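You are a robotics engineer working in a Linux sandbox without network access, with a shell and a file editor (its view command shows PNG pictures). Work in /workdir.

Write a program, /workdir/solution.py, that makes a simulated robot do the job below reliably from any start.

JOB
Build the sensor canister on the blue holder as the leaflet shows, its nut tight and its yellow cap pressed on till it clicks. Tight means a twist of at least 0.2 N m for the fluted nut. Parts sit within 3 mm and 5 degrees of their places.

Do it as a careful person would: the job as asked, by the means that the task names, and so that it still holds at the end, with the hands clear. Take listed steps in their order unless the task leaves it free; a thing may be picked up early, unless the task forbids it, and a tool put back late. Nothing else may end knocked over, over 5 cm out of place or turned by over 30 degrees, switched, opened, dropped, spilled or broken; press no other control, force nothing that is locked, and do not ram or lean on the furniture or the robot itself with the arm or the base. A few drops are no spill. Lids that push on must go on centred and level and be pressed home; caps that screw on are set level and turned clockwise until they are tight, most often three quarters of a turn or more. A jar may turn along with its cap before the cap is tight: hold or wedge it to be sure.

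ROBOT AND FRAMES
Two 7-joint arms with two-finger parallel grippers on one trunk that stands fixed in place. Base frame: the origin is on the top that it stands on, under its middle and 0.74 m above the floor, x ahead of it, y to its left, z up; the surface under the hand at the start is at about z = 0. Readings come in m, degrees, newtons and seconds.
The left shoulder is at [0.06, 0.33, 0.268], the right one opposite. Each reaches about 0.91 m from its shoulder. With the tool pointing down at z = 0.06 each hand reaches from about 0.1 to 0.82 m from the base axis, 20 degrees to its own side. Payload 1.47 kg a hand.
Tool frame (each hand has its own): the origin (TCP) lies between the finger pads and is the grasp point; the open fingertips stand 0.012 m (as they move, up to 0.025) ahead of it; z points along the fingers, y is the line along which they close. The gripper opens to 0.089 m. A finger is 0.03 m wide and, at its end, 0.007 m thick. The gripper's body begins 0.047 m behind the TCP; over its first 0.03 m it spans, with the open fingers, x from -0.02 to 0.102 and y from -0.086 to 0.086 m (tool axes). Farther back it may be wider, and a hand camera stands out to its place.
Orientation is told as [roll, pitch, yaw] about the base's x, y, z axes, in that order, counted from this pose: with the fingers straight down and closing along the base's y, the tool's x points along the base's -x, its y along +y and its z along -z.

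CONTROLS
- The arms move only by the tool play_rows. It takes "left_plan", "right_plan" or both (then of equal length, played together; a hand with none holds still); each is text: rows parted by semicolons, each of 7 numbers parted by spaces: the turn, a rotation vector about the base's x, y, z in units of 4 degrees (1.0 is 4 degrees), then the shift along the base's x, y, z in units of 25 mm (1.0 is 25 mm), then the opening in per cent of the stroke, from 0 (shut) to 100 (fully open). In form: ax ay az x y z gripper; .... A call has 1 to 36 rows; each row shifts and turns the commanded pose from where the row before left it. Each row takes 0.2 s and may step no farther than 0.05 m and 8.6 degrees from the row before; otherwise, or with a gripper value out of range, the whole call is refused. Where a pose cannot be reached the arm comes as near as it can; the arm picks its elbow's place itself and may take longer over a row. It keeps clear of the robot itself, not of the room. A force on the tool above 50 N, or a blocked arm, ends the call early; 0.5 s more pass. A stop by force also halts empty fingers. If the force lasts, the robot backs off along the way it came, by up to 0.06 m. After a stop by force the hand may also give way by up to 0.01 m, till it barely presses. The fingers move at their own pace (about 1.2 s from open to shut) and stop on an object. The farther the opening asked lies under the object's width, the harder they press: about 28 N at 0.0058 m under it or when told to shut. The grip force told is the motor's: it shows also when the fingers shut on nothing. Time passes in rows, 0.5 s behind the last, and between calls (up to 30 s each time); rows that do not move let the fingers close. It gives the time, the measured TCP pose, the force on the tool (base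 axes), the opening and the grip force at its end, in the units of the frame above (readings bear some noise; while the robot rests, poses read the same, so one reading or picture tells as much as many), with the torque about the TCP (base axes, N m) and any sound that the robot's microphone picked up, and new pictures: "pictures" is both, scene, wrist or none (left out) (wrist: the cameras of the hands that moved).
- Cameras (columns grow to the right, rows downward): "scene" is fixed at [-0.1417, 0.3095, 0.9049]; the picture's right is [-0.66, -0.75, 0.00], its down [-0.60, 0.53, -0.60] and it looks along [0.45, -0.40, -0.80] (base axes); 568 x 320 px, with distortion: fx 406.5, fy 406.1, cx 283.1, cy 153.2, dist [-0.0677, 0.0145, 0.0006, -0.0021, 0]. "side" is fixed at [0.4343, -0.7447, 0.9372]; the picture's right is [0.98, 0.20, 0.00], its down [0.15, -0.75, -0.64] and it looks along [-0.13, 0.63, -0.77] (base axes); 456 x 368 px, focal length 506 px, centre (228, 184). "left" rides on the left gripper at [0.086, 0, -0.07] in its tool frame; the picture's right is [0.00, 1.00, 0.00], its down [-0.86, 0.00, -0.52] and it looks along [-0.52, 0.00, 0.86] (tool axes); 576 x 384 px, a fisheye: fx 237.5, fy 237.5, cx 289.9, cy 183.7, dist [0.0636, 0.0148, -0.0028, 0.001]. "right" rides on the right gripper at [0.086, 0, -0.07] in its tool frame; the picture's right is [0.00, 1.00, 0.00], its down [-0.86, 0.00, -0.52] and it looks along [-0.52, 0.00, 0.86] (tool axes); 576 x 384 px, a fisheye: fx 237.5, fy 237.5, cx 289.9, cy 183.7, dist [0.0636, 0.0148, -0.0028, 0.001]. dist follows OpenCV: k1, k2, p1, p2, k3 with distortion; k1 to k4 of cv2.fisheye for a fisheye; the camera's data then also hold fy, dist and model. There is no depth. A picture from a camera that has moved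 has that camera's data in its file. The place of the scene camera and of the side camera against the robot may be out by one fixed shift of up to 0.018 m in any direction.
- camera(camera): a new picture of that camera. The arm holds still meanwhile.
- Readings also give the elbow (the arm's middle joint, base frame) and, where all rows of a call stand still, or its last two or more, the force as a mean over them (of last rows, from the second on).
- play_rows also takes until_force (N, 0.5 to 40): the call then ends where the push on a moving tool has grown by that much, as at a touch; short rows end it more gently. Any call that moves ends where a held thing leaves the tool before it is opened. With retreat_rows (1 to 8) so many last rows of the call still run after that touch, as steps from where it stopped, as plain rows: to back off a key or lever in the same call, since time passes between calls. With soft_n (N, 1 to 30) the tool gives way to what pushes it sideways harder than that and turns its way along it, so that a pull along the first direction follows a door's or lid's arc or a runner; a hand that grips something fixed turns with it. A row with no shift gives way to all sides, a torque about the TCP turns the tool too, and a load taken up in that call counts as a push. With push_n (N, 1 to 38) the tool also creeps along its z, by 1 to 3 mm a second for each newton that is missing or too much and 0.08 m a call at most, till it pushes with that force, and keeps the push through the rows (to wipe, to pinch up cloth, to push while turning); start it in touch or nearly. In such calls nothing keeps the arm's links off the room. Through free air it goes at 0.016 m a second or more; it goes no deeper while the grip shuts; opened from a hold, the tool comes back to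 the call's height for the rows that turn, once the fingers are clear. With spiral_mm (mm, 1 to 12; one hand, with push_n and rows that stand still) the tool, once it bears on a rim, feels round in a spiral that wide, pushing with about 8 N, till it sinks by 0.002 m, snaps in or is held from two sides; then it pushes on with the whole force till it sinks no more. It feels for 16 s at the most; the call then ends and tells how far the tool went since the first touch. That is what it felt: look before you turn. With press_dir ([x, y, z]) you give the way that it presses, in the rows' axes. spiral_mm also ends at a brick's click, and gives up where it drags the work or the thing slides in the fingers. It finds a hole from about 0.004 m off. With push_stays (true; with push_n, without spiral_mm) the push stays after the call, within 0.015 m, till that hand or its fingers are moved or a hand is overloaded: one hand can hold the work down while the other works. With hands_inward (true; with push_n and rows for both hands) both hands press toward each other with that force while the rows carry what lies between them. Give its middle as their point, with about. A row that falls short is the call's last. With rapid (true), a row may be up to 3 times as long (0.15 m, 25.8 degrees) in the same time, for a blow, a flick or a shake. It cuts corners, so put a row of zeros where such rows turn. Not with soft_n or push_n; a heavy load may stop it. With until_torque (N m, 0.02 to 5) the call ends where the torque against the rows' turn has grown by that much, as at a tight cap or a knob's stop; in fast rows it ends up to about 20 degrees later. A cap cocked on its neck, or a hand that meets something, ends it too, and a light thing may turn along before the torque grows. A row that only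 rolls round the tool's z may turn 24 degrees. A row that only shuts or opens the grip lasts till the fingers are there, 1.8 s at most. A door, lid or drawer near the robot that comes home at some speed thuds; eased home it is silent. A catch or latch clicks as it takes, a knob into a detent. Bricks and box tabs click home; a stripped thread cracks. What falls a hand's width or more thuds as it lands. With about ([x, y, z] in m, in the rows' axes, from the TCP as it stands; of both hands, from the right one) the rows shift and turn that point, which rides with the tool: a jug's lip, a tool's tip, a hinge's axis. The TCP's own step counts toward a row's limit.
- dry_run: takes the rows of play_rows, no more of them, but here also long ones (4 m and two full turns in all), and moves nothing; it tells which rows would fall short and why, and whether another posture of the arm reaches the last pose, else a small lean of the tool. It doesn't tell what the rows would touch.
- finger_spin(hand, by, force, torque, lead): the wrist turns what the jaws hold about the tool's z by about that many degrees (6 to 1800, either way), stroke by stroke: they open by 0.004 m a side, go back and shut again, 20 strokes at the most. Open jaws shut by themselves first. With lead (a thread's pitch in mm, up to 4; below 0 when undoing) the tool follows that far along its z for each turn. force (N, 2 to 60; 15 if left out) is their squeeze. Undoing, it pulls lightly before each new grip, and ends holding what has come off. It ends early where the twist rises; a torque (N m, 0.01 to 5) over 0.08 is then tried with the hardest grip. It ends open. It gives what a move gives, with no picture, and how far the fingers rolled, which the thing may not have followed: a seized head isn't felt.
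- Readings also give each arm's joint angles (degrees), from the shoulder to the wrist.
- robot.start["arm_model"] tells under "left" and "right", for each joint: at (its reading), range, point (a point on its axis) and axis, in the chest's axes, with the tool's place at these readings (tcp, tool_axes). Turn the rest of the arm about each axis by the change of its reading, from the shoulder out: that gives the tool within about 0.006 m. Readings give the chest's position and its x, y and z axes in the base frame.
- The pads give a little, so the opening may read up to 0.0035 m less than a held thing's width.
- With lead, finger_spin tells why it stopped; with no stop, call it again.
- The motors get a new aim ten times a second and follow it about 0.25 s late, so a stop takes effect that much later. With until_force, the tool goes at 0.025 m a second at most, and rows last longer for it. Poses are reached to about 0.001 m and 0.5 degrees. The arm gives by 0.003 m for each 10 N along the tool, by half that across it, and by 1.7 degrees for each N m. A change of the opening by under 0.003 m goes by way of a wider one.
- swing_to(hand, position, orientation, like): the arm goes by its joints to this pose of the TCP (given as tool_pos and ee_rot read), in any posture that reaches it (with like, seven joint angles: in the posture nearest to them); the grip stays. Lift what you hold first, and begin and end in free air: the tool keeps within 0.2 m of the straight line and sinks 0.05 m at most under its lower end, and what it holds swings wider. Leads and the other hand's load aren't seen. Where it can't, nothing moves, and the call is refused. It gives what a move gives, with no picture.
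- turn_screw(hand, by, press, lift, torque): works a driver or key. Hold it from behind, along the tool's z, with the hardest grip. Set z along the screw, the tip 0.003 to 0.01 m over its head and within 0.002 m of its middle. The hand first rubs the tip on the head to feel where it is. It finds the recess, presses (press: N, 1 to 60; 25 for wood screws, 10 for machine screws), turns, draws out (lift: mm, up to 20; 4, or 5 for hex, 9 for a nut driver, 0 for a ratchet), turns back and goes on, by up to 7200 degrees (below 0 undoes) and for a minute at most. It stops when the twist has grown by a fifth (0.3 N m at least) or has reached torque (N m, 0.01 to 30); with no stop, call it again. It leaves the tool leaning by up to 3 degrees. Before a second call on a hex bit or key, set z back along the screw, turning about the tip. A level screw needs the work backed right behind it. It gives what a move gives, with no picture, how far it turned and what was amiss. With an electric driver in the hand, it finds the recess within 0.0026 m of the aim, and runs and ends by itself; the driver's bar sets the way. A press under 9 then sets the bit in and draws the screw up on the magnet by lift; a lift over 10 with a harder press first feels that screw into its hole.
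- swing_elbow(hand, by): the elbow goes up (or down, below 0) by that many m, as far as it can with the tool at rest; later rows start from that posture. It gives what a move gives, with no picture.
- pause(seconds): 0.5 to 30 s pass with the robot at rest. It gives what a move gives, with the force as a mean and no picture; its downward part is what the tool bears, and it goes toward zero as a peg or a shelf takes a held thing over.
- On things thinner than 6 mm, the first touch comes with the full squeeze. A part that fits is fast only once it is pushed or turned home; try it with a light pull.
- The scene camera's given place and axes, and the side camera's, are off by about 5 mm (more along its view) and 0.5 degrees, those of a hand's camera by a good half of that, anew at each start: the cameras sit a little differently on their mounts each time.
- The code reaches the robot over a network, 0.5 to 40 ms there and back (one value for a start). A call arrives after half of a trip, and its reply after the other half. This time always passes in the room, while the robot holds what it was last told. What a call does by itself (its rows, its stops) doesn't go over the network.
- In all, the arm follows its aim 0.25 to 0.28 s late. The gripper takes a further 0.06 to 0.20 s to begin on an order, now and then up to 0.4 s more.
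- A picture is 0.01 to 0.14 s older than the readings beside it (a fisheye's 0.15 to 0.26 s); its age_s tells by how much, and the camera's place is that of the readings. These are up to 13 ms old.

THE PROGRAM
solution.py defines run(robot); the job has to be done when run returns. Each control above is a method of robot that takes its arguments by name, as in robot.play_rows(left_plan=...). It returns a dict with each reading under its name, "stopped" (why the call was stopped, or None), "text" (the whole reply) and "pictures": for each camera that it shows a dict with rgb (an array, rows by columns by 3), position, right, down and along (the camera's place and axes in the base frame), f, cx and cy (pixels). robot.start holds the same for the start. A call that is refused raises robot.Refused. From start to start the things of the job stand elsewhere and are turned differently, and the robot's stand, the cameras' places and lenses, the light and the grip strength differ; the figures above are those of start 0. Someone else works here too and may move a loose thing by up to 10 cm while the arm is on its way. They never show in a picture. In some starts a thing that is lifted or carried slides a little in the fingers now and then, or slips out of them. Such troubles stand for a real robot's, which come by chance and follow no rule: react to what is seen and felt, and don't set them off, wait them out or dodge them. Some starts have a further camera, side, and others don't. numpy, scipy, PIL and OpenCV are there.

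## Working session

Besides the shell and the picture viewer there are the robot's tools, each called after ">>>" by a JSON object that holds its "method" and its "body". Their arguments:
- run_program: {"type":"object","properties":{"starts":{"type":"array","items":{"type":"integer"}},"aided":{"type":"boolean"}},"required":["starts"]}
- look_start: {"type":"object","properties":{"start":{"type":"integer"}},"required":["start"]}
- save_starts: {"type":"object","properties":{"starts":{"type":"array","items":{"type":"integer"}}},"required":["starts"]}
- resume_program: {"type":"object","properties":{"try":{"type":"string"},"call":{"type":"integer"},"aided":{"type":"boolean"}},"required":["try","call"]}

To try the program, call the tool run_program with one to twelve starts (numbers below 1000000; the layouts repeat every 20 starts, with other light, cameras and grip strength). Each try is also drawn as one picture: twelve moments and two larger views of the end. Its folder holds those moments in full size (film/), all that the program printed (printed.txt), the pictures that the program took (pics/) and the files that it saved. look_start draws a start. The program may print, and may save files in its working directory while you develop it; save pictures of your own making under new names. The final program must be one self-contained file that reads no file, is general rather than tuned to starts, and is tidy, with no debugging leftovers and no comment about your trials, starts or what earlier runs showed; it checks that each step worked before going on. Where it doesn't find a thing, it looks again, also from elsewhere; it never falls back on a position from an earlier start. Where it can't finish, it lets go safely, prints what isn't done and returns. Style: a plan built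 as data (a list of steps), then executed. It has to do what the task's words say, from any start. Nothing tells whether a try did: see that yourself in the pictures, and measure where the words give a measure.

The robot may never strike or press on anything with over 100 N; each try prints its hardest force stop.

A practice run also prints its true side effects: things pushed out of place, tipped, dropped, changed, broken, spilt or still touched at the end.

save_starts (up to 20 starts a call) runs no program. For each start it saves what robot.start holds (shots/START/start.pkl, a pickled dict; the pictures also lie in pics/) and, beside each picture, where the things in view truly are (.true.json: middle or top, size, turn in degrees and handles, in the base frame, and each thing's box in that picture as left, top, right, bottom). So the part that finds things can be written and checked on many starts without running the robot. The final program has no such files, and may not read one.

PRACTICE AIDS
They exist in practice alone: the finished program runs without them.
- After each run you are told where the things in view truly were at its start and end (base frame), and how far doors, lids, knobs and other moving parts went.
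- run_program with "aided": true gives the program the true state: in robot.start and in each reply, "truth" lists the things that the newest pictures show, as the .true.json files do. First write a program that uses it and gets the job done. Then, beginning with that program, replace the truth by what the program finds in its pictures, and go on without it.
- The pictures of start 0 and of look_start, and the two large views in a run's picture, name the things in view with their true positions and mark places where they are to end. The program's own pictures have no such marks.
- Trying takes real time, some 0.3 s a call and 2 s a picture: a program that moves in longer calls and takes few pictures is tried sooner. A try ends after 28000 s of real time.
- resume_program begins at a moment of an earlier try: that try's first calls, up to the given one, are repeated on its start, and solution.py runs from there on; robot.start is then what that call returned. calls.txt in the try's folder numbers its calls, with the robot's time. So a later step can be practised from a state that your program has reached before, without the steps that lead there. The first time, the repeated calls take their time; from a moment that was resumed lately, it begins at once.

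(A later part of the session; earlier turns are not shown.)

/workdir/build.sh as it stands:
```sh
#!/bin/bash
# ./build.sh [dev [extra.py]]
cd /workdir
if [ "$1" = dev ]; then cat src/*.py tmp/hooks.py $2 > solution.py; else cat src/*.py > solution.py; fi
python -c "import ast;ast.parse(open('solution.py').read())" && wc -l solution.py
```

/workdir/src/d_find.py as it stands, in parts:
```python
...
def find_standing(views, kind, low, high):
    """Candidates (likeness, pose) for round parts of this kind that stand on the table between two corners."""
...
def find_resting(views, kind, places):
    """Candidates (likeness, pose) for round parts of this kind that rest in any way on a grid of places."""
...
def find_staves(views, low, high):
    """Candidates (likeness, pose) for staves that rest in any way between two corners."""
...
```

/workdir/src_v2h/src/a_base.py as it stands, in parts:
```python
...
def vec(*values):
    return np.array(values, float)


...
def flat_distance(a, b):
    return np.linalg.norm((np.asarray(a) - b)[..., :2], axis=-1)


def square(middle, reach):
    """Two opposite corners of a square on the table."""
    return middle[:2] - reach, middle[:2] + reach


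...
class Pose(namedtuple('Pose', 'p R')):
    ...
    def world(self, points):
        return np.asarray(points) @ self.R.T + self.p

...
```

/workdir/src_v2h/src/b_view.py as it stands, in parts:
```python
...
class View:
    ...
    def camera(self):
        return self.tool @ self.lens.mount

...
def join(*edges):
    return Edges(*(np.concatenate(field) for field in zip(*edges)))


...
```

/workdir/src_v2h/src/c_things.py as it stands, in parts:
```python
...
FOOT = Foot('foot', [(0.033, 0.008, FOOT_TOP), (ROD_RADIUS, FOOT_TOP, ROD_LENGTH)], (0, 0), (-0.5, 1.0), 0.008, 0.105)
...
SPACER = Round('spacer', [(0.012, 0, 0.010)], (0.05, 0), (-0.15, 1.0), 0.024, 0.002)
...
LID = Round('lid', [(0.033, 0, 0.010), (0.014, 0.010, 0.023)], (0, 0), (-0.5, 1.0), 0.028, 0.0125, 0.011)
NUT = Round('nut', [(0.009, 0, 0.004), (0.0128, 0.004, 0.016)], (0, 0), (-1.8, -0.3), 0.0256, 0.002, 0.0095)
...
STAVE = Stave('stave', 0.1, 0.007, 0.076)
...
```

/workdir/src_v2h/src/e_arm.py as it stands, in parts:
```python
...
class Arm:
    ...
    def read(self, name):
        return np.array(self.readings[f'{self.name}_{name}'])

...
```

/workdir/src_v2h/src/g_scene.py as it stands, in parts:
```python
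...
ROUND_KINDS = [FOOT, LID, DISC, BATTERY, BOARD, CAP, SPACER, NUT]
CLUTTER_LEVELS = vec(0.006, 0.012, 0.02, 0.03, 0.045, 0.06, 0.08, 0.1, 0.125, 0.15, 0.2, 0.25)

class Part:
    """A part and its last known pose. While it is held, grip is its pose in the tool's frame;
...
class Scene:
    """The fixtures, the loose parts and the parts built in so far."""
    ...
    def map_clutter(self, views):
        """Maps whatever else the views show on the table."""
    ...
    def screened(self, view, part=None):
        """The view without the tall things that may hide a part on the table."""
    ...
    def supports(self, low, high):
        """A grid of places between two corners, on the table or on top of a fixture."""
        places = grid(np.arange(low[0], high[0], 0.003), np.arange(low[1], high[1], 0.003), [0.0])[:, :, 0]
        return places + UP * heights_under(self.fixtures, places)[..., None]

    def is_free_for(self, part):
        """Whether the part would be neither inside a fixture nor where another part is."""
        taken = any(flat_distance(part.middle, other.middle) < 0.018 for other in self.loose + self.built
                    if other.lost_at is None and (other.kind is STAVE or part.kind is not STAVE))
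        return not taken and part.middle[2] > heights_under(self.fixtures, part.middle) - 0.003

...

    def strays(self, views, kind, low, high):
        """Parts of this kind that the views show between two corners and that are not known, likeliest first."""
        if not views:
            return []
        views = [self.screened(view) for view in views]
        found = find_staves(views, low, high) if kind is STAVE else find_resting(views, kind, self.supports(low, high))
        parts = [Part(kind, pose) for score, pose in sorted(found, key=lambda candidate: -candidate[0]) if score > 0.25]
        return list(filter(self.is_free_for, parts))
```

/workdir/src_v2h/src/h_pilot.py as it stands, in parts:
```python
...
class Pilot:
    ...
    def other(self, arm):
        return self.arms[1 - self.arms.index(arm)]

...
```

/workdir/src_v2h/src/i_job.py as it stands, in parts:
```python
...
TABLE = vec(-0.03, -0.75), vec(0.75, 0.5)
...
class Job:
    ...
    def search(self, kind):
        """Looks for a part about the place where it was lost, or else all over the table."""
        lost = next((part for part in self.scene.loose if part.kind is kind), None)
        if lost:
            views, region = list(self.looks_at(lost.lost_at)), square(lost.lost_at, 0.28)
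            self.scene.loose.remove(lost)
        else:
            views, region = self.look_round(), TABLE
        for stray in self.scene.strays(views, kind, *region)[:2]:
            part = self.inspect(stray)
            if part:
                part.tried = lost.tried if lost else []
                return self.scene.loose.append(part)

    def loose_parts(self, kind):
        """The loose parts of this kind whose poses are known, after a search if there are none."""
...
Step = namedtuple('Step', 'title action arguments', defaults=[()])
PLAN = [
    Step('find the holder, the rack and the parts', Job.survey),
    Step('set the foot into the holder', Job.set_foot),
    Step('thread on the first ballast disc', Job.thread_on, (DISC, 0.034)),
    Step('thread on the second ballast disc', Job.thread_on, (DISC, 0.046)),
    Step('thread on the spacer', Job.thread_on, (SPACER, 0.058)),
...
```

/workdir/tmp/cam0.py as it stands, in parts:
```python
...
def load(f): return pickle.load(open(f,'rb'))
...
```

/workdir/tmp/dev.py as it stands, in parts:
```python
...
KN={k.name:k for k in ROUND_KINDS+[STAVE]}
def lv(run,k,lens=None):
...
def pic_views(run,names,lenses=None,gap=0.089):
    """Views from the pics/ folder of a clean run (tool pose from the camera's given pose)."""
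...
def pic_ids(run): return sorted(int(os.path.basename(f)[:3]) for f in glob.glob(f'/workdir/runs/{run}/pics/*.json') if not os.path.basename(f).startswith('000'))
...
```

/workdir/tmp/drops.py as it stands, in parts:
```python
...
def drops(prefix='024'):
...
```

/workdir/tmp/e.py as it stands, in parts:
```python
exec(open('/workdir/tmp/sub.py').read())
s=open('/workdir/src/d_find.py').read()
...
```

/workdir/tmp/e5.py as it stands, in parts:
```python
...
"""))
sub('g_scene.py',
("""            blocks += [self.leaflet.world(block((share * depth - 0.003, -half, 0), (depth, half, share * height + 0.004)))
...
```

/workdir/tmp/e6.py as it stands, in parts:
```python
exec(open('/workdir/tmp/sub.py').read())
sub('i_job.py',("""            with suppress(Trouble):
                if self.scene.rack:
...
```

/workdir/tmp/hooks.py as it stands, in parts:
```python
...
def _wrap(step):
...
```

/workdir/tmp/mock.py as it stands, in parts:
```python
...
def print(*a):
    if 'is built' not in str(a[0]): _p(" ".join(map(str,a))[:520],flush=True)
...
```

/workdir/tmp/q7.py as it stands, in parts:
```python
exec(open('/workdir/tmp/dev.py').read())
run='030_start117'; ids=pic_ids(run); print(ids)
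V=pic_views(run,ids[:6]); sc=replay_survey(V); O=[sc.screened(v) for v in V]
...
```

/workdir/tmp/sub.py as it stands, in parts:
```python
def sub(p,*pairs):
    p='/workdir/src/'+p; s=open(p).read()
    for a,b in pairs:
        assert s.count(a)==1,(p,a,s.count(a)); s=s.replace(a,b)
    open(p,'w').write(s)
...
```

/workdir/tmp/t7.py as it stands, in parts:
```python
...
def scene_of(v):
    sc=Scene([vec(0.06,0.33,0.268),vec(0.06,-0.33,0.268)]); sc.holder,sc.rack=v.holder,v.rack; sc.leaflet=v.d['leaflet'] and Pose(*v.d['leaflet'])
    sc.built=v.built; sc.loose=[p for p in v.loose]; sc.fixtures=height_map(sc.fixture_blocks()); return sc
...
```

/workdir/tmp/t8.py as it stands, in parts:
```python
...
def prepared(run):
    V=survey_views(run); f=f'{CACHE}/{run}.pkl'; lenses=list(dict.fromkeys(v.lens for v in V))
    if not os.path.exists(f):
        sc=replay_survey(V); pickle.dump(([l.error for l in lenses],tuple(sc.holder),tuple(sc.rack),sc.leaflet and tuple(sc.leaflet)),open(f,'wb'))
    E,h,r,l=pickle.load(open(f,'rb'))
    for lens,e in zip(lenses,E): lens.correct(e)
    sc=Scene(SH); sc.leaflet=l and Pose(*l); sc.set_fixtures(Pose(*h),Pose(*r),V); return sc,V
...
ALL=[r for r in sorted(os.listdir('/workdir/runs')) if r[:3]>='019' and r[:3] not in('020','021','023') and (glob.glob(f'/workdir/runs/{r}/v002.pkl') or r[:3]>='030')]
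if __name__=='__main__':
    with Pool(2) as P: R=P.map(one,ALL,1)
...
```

```bash
cd /workdir && rm -rf src_v2h/src && ./build.sh && cat > tmp/t9.py <<'E'
src=open('/workdir/tmp/t8.py').read().split("if __name__")[0]; exec(src)
run='030_start117'; sc,V=prepared(run); ids=pic_ids(run); print(ids)
L={('right' if v is V[0] else 'left'):v.lens for v in (V[0],V[2])}
A=pic_views(run,ids,L)
for i,v in zip(ids,A): print(i,v.camera.p.round(2),end='; ')
print('\nholder',sc.holder.p)
def rep(views,low,high):
    O=[sc.screened(v) for v in views]
    for nm,F in (('rest',find_resting(O,FOOT,sc.supports(low,high))),('stand',find_standing(O,FOOT,low,high))):
        print(nm,[(round(float(s),2),p.world(FOOT.middle)[:2].round(2).tolist(),round(p.lean)) for s,p in sorted(F,key=lambda c:-c[0])[:4]],flush=True)
rep(A[10:16],*TABLE)
E
python tmp/t9.py
```

```text
2095 solution.py
[2, 5, 7, 10, 12, 15, 18, 20, 25, 27, 30, 32, 35, 37, 40, 42, 45, 48, 51, 55, 60, 62, 65, 68, 70, 73, 78, 82, 85, 87, 91, 100, 104, 107, 109, 112, 116, 119, 122, 124, 127, 129, 141, 144, 146, 149, 153, 157, 160, 163, 166, 168, 170, 174]
2 [ 0.47 -0.46  0.43]; 5 [ 0.3  -0.58  0.43]; 7 [ 0.33 -0.03  0.44]; 10 [0.28 0.18 0.44]; 12 [ 0.47 -0.22  0.43]; 15 [ 0.25 -0.1   0.43]; 18 [ 0.36 -0.05  0.3 ]; 20 [ 0.35 -0.05  0.3 ]; 25 [ 0.36 -0.05  0.31]; 27 [ 0.36 -0.06  0.31]; 30 [ 0.46 -0.41  0.43]; 32 [ 0.29 -0.53  0.43]; 35 [0.33 0.02 0.44]; 37 [0.28 0.23 0.44]; 40 [ 0.46 -0.17  0.43]; 42 [ 0.24 -0.05  0.43]; 45 [ 0.51 -0.55  0.3 ]; 48 [ 0.54 -0.43  0.4 ]; 51 [ 0.41 -0.55  0.4 ]; 55 [ 0.35 -0.59  0.29]; 60 [ 0.44 -0.69  0.36]; 62 [ 0.65 -0.65  0.36]; 65 [ 0.51 -0.49  0.36]; 68 [ 0.42 -0.69  0.4 ]; 70 [ 0.46 -0.82  0.4 ]; 73 [ 0.52 -0.73  0.3 ]; 78 [ 0.32 -0.76  0.25]; 82 [ 0.56 -0.79  0.36]; 85 [ 0.59 -0.63  0.36]; 87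 [ 0.41 -0.73  0.36]; 91 [ 0.53 -0.86  0.3 ]; 100 [ 0.53 -0.87  0.31]; 104 [ 0.54 -0.86  0.36]; 107 [ 0.44 -0.71  0.4 ]; 109 [ 0.55 -0.79  0.4 ]; 112 [ 0.54 -0.73  0.3 ]; 116 [ 0.37 -0.69  0.34]; 119 [ 0.54 -0.61  0.36]; 122 [ 0.46 -0.81  0.36]; 124 [ 0.62 -0.76  0.36]; 127 [ 0.55 -0.85  0.4 ]; 129 [ 0.54 -0.87  0.3 ]; 141 [ 0.52 -0.84  0.36]; 144 [ 0.43 -0.72  0.4 ]; 146 [ 0.55 -0.78  0.4 ]; 149 [ 0.54 -0.72  0.3 ]; 153 [ 0.34 -0.75  0.26]; 157 [ 0.54 -0.8   0.36]; 160 [ 0.54 -0.74  0.31]; 163 [ 0.51 -0.63  0.36]; 166 [ 0.45 -0.72  0.4 ]; 168 [ 0.57 -0.72  0.4 ]; 170 [ 0.55 -0.74  0.4 ]; 174 [ 0.38 -0.71  0.32]; 
holder [ 0.36 -0.05  0.  ]
rest [(0.34, [0.33, -0.74], 94), (0.3, [0.53, -0.55], 91), (0.15, [0.25, -0.22], 104)]
stand [(0.45, [0.17, 0.25], 0), (0.18, [0.24, -0.22], 0), (0.06, [0.67, -0.24], 0), (0.04, [0.74, 0.27], 0)]
```

```bash
cd /workdir && cat >> tmp/t9.py <<'E'
by=dict(zip(ids,A))
for ks,at,reach in (((45,48,51),(.53,-.55),.095),((60,62,65),(.53,-.6),.28),((68,70,73),(.5,-.75),.095),((82,85,87),(.5,-.72),.28),((104,107,109),(.53,-.8),.095),((119,122,124),(.53,-.73),.28),((141,144,146),(.53,-.78),.095)):
    print(ks); rep([by[k] for k in ks],*square(vec(*at,0),reach))
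E
sed -i 's/^rep(A\[10:16\]/#rep(A[10:16]/; s/^for i,v in zip(ids,A)/#/' tmp/t9.py; python tmp/t9.py | grep -v "^stand"; sed -n 135,182p src/c_things.py
```

```text
[2, 5, 7, 10, 12, 15, 18, 20, 25, 27, 30, 32, 35, 37, 40, 42, 45, 48, 51, 55, 60, 62, 65, 68, 70, 73, 78, 82, 85, 87, 91, 100, 104, 107, 109, 112, 116, 119, 122, 124, 127, 129, 141, 144, 146, 149, 153, 157, 160, 163, 166, 168, 170, 174]

holder [ 0.36 -0.05  0.  ]
(45, 48, 51)
rest [(0.27, [0.53, -0.61], 92), (0.25, [0.53, -0.62], 92), (0.18, [0.54, -0.59], 91)]
(60, 62, 65)
rest [(0.28, [0.53, -0.61], 92), (0.27, [0.54, -0.86], 106), (0.21, [0.55, -0.88], 106), (0.2, [0.55, -0.73], 104)]
(68, 70, 73)
rest [(0.33, [0.53, -0.74], 104), (0.29, [0.54, -0.73], 106), (0.22, [0.53, -0.8], 90), (0.21, [0.53, -0.77], 86)]
(82, 85, 87)
rest [(0.31, [0.54, -0.73], 110), (0.27, [0.56, -0.74], 90), (0.27, [0.54, -0.87], 90), (0.2, [0.55, -0.74], 99)]
(104, 107, 109)
rest [(0.39, [0.57, -0.87], 106), (0.3, [0.55, -0.73], 90), (0.29, [0.54, -0.71], 90), (0.22, [0.56, -0.81], 92)]
(119, 122, 124)
rest [(0.31, [0.56, -0.74], 102), (0.29, [0.55, -0.72], 88), (0.26, [0.57, -0.9], 102), (0.25, [0.57, -0.87], 92)]
(141, 144, 146)
rest [(0.38, [0.57, -0.86], 108), (0.22, [0.55, -0.74], 96), (0.21, [0.56, -0.81], 90), (0.19, [0.55, -0.73], 96)]
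    def face(self):
        return circle(0.013, FOOT_TOP, 16).points

    def rests(self):
        return ([about_z(yaw) for yaw in range(0, 60, 10)]
                + [leaning(yaw, lean) for lean in (15, 90, 103) for yaw in range(0, 360, 6)])


class Stave(namedtuple('Stave', 'name height width pinch')):
    """A stave: its origin is at its lower end and its pads face its x."""

    @staticmethod
    def has_colour(c):
        return (c[..., 0] - c[..., 1] > 0.32) & (np.abs(c[..., 1] - c[..., 2]) < 0.3) & (c[..., 0] > -1.2)

    def edges(self, pose, eye, sunk=0.0):
        """Its outline and the creases at its ends, but for so much of its lower end."""
        eye, corners = pose.local(eye), np.c_[STAVE_SECTION, np.zeros(len(STAVE_SECTION))]
        following, edges = np.roll(corners, -1, 0), []
        facing = np.cross(eye - corners, following - corners)[:, 2] > 0
        ends = [(self.height, eye[2] > self.height)] + [(0, eye[2] < 0)] * (not sunk)
        for a, b, seen, seen_before in zip(corners, following, facing, np.roll(facing, 1)):
            count = 2 + int(np.linalg.norm(b - a) / 0.007)
            first, last = 0.8 * a + 0.2 * b, 0.2 * a + 0.8 * b
            edges += [line(first + UP * z, last + UP * z, count, 0.3 if seen == end_seen else 1)
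                      for z, end_seen in ends if seen or end_seen]
            if seen != seen_before:
                edges.append(line(a + UP * (sunk + 0.005), a + UP * (self.height - 0.005), 10))
        return moved(join(*edges), pose)

    def blocks(self):
        half = vec(self.width, STAVE_WIDTH, 0) / 2
        return [block(UP * z - half, UP * (z + 0.02) + half) for z in np.arange(5) * 0.02]

    def face(self):
        return grid([0.0], [-0.005, 0, 0.005], [0.087, 0.091, 0.095]).reshape(-1, 3)

    @property
    def middle(self):
        return UP * self.height / 2


BORE, FOOT_TOP, ROD_RADIUS, ROD_LENGTH = 0.0045, 0.028, 0.004, 0.157
FOOT = Foot('foot', [(0.033, 0.008, FOOT_TOP), (ROD_RADIUS, FOOT_TOP, ROD_LENGTH)], (0, 0), (-0.5, 1.0), 0.008, 0.105)
DISC = Round('ballast disc', [(0.018, 0, 0.012)], (1.15, 0.33), (-1.2, 0.5), 0.036, 0.002)
SPACER = Round('spacer', [(0.012, 0, 0.010)], (0.05, 0), (-0.15, 1.0), 0.024, 0.002)
BATTERY = Round('battery', [(0.018, 0, 0.014)], (-0.8, -0.07), (-1.2, 0.3), 0.036, 0.002)
BOARD = Round('logger board', [(0.019, 0, 0.003), (0.012, 0.003, 0.012)], (-0.1, 0.37), (-1.3, 0), 0.024, 0.0045, 0.006)
```

```bash
cd /workdir && python - <<'E'
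import cv2,numpy as np,glob
ims=[cv2.imread(glob.glob(f'runs/030_start117/pics/{k:03d}_*.png')[0]) for k in (32,45,62,70)]
cv2.imwrite('tmp/v.png',np.vstack([np.hstack(ims[:2]),np.hstack(ims[2:])]))
E
```

```text
(no output)
```

View /workdir/tmp/v.png

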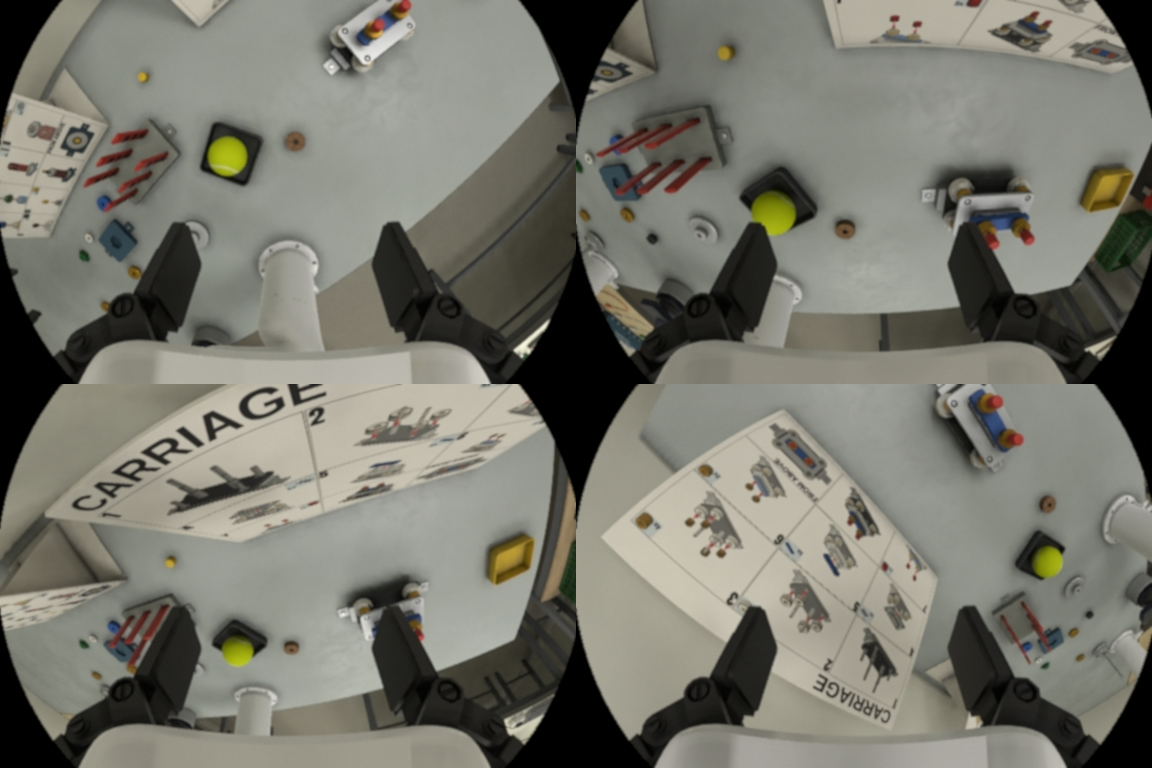

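```bash
cd /workdir && cat > tmp/t10.py <<'E'
exec(open('/workdir/tmp/t7.py').read().split("if __name__")[0])
from multiprocessing import Pool
O=[o for o in pickle.load(open('tmp/drops.pkl','rb')) if o['T'] and o['T']['centre'][2]>0 and 'stave' not in o['name']]
def one(o):
    kind=KN[o['name']]; low,high=square(o['at'],0.28)
    V=[lv(o['run'],k) for k in o['ks']]; sc=scene_of(V[-1]); sc.loose=[p for p in sc.loose if p.kind is not kind]
    views=[sc.screened(v) for v in V]; out=[]
    for nm,F in (('r',find_resting(views,kind,sc.supports(low,high))),('s',find_standing(views,kind,low,high))):
        best={'T':0,'f':0}
        for s,pose in F:
            if not sc.is_free_for(Part(kind,pose)): continue
            c=pose.world(kind.middle); k='T' if flat_distance(c,o['T']['centre'])<(0.012 if kind is not FOOT else 0.07) else 'f'
            best[k]=max(best[k],s)
        out.append('%s %.2f/%.2f'%(nm,best['T'],best['f']))
    return '%s %s tilt %s d %.2f: '%(o['name'][:7],o['run'][-2:],o['T']['tilt'],flat_distance(np.array(o['T']['centre']),sc.holder.p))+' '.join(out)
with Pool(2) as P: print('\n'.join(sorted(P.map(one,O,1))))
E
time python tmp/t10.py
```

```text
ballast 11 tilt 180 d 0.25: r 0.88/0.88 s 0.86/0.88
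ballast 14 tilt 0 d 0.18: r 0.89/0.85 s 0.89/0.84
ballast 14 tilt 0 d 0.24: r 0.89/0.17 s 0.89/0.16
ballast 17 tilt 180 d 0.09: r 0.89/0.85 s 0.89/0.86
ballast 18 tilt 0 d 0.07: r 0.88/0.86 s 0.88/0.86
ballast t3 tilt 0 d 0.15: r 0.87/0.84 s 0.86/0.83
ballast t3 tilt 180 d 0.24: r 0.88/0.88 s 0.88/0.88
ballast t6 tilt 0 d 0.10: r 0.88/0.00 s 0.88/0.78
ballast t6 tilt 180 d 0.24: r 0.88/0.88 s 0.88/0.89
ballast t7 tilt 0 d 0.16: r 0.89/0.91 s 0.88/0.91
ballast t7 tilt 180 d 0.09: r 0.89/0.87 s 0.88/0.84
ballast t9 tilt 0 d 0.03: r 0.90/0.90 s 0.00/0.89
ballast t9 tilt 0 d 0.13: r 0.90/0.88 s 0.90/0.00
battery 14 tilt 0 d 0.10: r 0.89/0.00 s 0.89/0.00
battery 17 tilt 180 d 0.30: r 0.49/0.00 s 0.44/0.00
battery 18 tilt 0 d 0.14: r 0.90/0.00 s 0.90/0.00
battery t3 tilt 180 d 0.34: r 0.87/0.00 s 0.87/0.00
battery t6 tilt 0 d 0.16: r 0.86/0.00 s 0.85/0.00
battery t7 tilt 0 d 0.25: r 0.89/0.00 s 0.89/0.00
battery t9 tilt 0 d 0.09: r 0.87/0.00 s 0.87/0.00
cap 11 tilt 0 d 0.15: r 0.83/0.00 s 0.82/0.10
cap 14 tilt 91 d 0.17: r 0.59/0.00 s 0.73/0.00
cap 17 tilt 91 d 0.31: r 0.41/0.00 s 0.62/0.06
cap t3 tilt 91 d 0.22: r 0.47/0.00 s 0.72/0.00
cap t6 tilt 91 d 0.27: r 0.38/0.00 s 0.70/0.00
cap t9 tilt 180 d 0.18: r 0.89/0.00 s 0.86/0.00
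foot 11 tilt 0 d 0.10: r 0.77/0.21 s 0.77/0.17
foot 14 tilt 103 d 0.38: r 0.46/0.23 s 0.00/0.18
foot 17 tilt 90 d 0.39: r 0.35/0.17 s 0.00/0.04
foot 18 tilt 0 d 0.33: r 0.75/0.00 s 0.75/0.04
foot t3 tilt 0 d 0.18: r 0.71/0.05 s 0.70/0.05
foot t6 tilt 0 d 0.33: r 0.67/0.07 s 0.67/0.27
foot t7 tilt 0 d 0.04: r 0.75/0.22 s 0.33/0.21
foot t9 tilt 0 d 0.20: r 0.77/0.18 s 0.76/0.14
lid 11 tilt 0 d 0.19: r 0.71/0.00 s 0.70/0.00
lid 14 tilt 177 d 0.07: r 0.73/0.52 s 0.33/0.00
lid 17 tilt 0 d 0.19: r 0.74/0.25 s 0.75/0.00
lid 18 tilt 0 d 0.24: r 0.65/0.09 s 0.66/0.00
lid t3 tilt 0 d 0.31: r 0.67/0.25 s 0.67/0.00
lid t7 tilt 180 d 0.23: r 0.66/0.10 s 0.29/0.00
lid t9 tilt 21 d 0.06: r 0.65/0.25 s 0.30/0.00
logger  11 tilt 6 d 0.09: r 0.79/0.00 s 0.78/0.00
logger  14 tilt 180 d 0.25: r 0.88/0.00 s 0.44/0.00
logger  17 tilt 180 d 0.11: r 0.89/0.00 s 0.45/0.00
logger  18 tilt 0 d 0.04: r 0.65/0.00 s 0.00/0.00
logger  t3 tilt 0 d 0.17: r 0.80/0.00 s 0.81/0.00
logger  t6 tilt 0 d 0.18: r 0.82/0.00 s 0.83/0.00
logger  t7 tilt 0 d 0.34: r 0.82/0.00 s 0.82/0.00
logger  t9 tilt 0 d 0.08: r 0.84/0.00 s 0.84/0.00
nut 11 tilt 180 d 0.46: r 0.76/0.47 s 0.81/0.31
nut 14 tilt 0 d 0.31: r 0.78/0.00 s 0.92/0.31
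nut 17 tilt 0 d 0.07: r 0.90/0.23 s 0.90/0.00
nut 18 tilt 90 d 0.12: r 0.68/0.00 s 0.37/0.21
nut t3 tilt 180 d 0.36: r 0.78/0.00 s 0.80/0.01
nut t6 tilt 90 d 0.15: r 0.67/0.01 s 0.43/0.00
nut t7 tilt 0 d 0.20: r 0.81/0.00 s 0.81/0.25
nut t9 tilt 0 d 0.06: r 0.84/0.16 s 0.83/0.30
spacer 11 tilt 180 d 0.12: r 0.88/0.30 s 0.88/0.16
spacer 14 tilt 180 d 0.20: r 0.86/0.41 s 0.86/0.13
spacer 17 tilt 0 d 0.10: r 0.89/0.38 s 0.89/0.00
spacer 18 tilt 0 d 0.18: r 0.88/0.37 s 0.88/0.00
spacer t3 tilt 90 d 0.13: r 0.57/0.00 s 0.20/0.12
spacer t6 tilt 0 d 0.09: r 0.87/0.42 s 0.88/0.23
spacer t7 tilt 0 d 0.15: r 0.88/0.48 s 0.88/0.32
spacer t9 tilt 0 d 0.14: r 0.88/0.39 s 0.88/0.11
real	2m20.945s
user	4m32.630s
sys	0m0.754s
```

```bash
cd /workdir && python - <<'E'
exec(open('/workdir/tmp/sub.py').read())
sub('g_scene.py',('''    def strays(self, views, kind, low, high):
        """Parts of this kind that the views show between two corners and that are not known, likeliest first."""
        if not views:
            return []
        views = [self.screened(view) for view in views]
        found = find_staves(views, low, high) if kind is STAVE else find_resting(views, kind, self.supports(low, high))
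        parts = [Part(kind, pose) for score, pose in sorted(found, key=lambda candidate: -candidate[0]) if score > 0.25]
        return list(filter(self.is_free_for, parts))
''','''    def strays(self, views, kind, low, high, from_afar=False):
        """Parts of this kind that the views show between two corners and that are not known, likeliest first.
        Outside the job's own part of the table, a find has to be clearer."""
        if not views:
            return []
        views, parts = [self.screened(view) for view in views], []
        found = find_staves(views, low, high) if kind is STAVE else find_resting(views, kind, self.supports(low, high))
        if from_afar and kind is not STAVE:
            found += find_standing(views, kind, low, high)
        found = [(score - 0.2 * (flat_distance(pose.world(kind.middle), self.holder.p) > JOB_RADIUS), Part(kind, pose))
                 for score, pose in found]
        for score, part in sorted(found, key=lambda candidate: -candidate[0]):
            repeated = any(flat_distance(part.middle, other.middle) < 0.018 for other in parts)
            if score > 0.25 and self.is_free_for(part) and not repeated:
                parts.append(part)
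        return parts
'''),("CLUTTER_LEVELS =","JOB_RADIUS = 0.45\nCLUTTER_LEVELS ="))
sub('i_job.py',("self.scene.strays(views, kind, *region)[:2]","self.scene.strays(views, kind, *region, from_afar=not lost)[:2]"))
E
./build.sh; cat tmp/hooks.py | head -80
```

```text
2104 solution.py


# ---- dev hooks
import sys as _sys, pickle as _pk, time as _tm
_LOG = open('log.txt', 'w', buffering=1); _T0 = _tm.time(); _N = [0]; _JOB = []; _STEP = ['']
def _log(*a): print(*a, file=_LOG)
def _where():
    f = _sys._getframe(2); names = []
    while f and f.f_code.co_name != 'run':
        if f.f_code.co_name not in ('play', 'call', '_look', 'look', '_step', '_w', '_take', '_carry', 'carry_out', '_round', '__exit__', 'building_in', 'follow', 'fetch', 'thread_on', 'set_stave'): names.append(f.f_code.co_name)
        f = f.f_back
    return '/'.join(names[::-1])
def _r(v, k=1000, n=1): return ' '.join('%.*f' % (n, x * k) for x in np.ravel(v))
_call0 = Arm.call
def _call(self, control, goal, **kw):
    try: return _call0(self, control, goal, **kw)
    except self.robot.Refused as e: _log('REFUSED', _where(), e); raise
    finally:
        R = self.readings; t = self.tool; _N[0] += 1
        extra = [x for x in R['text'].split('\n') if x and not x.startswith(('left_', 'right_', 'chest', 't:', 'left joints', 'right joints', 'truth'))]
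        _log(f"#{_N[0]} t{R['t']:.1f} w{_tm.time() - _T0:.0f} {self.name[0]} {_where()} p {_r(t.p)} err {_r(t.p - goal.p)} | {_r(turn_between(goal.R, t.R), 1)} F {_r(self.read('force'), 1)} Tz {self.read('torque')[2]:.2f} gap {self.gap * 1000:.1f} J {_r(self.joints, 1, 0)}", *[x[:260] for x in extra])
Arm.call = _call
_look0 = Arm.look
def _look(self):
    v = _look0(self); R = self.readings; job = _JOB[0]; sc = job.scene
    P = lambda p: p and (p.p, p.R)
    d = dict(rgb=cv2.imencode('.png', R['pictures'][self.name]['rgb'])[1], hand=self.name, tool=P(v.tool), gap=v.gap, error=self.lens.error, truth=R.get('truth'), where=_where(), step=_STEP[0],
             lens={k: R['pictures'][self.name][k] for k in ('f', 'fy', 'cx', 'cy', 'dist')}, load=self.load and (self.load.kind.name, P(self.load.grip)),
             holder=P(sc.holder), rack=P(sc.rack), leaflet=P(sc.leaflet), loose=[(p.kind.name, P(p.pose)) for p in sc.loose], built=[(p.kind.name, P(p.pose)) for p in sc.built], lost=[p.lost_at for p in sc.loose], held=[p.grip is not None for p in sc.loose])
    _pk.dump(d, open('v%03d.pkl' % _N[0], 'wb'))
    if self.load and R.get('truth'):
        mid = (v.tool @ self.load.grip).world(UP * {'foot': 0.0785, 'stave': 0.05}.get(self.load.kind.name, getattr(self.load.kind, 'height', 0) / 2))
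        t = min(R['truth'], key=lambda t: np.linalg.norm(mid - t['centre']))
        _log('   held', t['name'], 'truth-belief (tool axes)', _r((t['centre'] - mid) @ v.tool.R), 'tilt', t.get('tilt'), 'yaw', t.get('yaw'), round((v.tool @ self.load.grip).yaw, 1))
    return v
Arm.look = _look
_init0 = Job.__init__
def _init(self, robot): _init0(self, robot); _JOB.append(self)
Job.__init__ = _init
def _wrap(step):
    def _step(job, *a):
        _STEP[0] = step.title; _log('==', step.title, 'cpu %.0f' % _tm.process_time())
        try: return step.action(job, *a)
        except BaseException as e: _log('!!', repr(e)); raise
        finally:
            if step.action is Job.survey:
                sc = job.scene; np.savez_compressed('maps.npz', clutter=sc.clutter, fixtures=sc.fixtures)
                _log('   mounts', *[_r(a.lens.error, 1, 2) + ' |' for a in job.arms], 'holder', sc.holder and (_r(sc.holder.p), round(sc.holder.yaw, 2)), [(p.kind.name, _r(p.pose.p[:2])) for p in sc.loose])
    return step._replace(action=_step)
PLAN[:] = [_wrap(s) for s in PLAN]
def _trace(name):
    f = globals()[name]
    def _w(*a, **k):
        r = f(*a, **k)
        if True: _log('   ', name, _where(), np.round(r, 2) if not isinstance(r, Pose) else (_r(r.p), round(r.yaw, 1)))
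        return r
    globals()[name] = _w
for _n in ('presence',): _trace(_n)
_strays0 = Scene.strays
def _strays(self, views, kind, low, high):
    t0 = _tm.process_time(); out = _strays0(self, views, kind, low, high); T = _JOB[0].arms[0].readings.get('truth') or []
    _log('   STRAYS', kind.name, 'reach %.0f' % (500 * (high - low).max()), 'cpu %.0f' % (_tm.process_time() - t0), len(out))
    for p in out[:2]:
        c = p.pose.world(UP * kind.height / 2); V = [self.screened(v) for v in best_views(views, c, 4)]
        _log('   FOUND', kind.name, 'racked' * p.racked, 's %.2f' % likeness(V, kind, p.pose), _r(c), 'lean %.1f' % p.pose.lean, 'x', _r(p.pose.R[:, 0], 1, 2), 'z', _r(p.pose.R[:, 2], 1, 2), T and [(t['name'], _r(t['centre'] - c), t['tilt'], t['yaw']) for t in [min(T, key=lambda t: np.linalg.norm(c - t['centre']))]])
    return out
Scene.strays = _strays
_take0 = Job.take
def _take(self, part, grasp):
    _log('   GRASP', part.kind.name, grasp.arm.name, 'tilt %.0f' % np.degrees(np.arcsin(grasp.tool.R[2, 0])), 'open %.0f' % (grasp.opening * 1000), 'at', _r(part.middle), 'lean %.0f' % part.pose.lean)
    return _take0(self, part, grasp)
Job.take = _take
_fhs0 = fit_held_stave
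def fit_held_stave(view, pose):
    out = _fhs0(view, pose); _log('   stave fit', _r(pose.local(out.p), n=2)); return out
_carry0 = Job.carry_out
def _carry(self, step):
    ok = _carry0(self, step)
    if not ok or step is PLAN[-1]: print('sim %.0f' % self.arms[0].readings['t'], 'spirals', _N[1:])
    return ok
```

```bash
cd /workdir && sed -i 's/^def _strays(self, views, kind, low, high):/def _strays(self, views, kind, low, high, from_afar=False):/; s/_strays0(self, views, kind, low, high)/_strays0(self, views, kind, low, high, from_afar)/' tmp/hooks.py && cat > tmp/x_forget.py <<'E'

def _forget(job):
    sc = job.scene
    for kind in (FOOT, SPACER, LID, NUT):
        old = [p for p in sc.loose if p.kind is kind][0]; sc.loose.remove(old); r0 = job.rounds
        sc.map_clutter(_VIEWS)
        try:
            new = job.loose_parts(kind)[0]
            print(kind.name, 'off %.1f lean %.0f rounds %d' % (1000 * flat_distance(new.middle, old.middle), new.pose.lean, job.rounds - r0), end='; ')
        except Trouble as t:
            print(kind.name, t, end='; '); sc.loose.append(old)
_VIEWS = []
_mc0 = Scene.map_clutter
def _mc(self, views):
    if not _VIEWS: _VIEWS.extend(views)
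    return _mc0(self, views)
Scene.map_clutter = _mc
PLAN[1:] = [_wrap(Step('forget', _forget))]
E
./build.sh dev tmp/x_forget.py
```

```text
2206 solution.py
```

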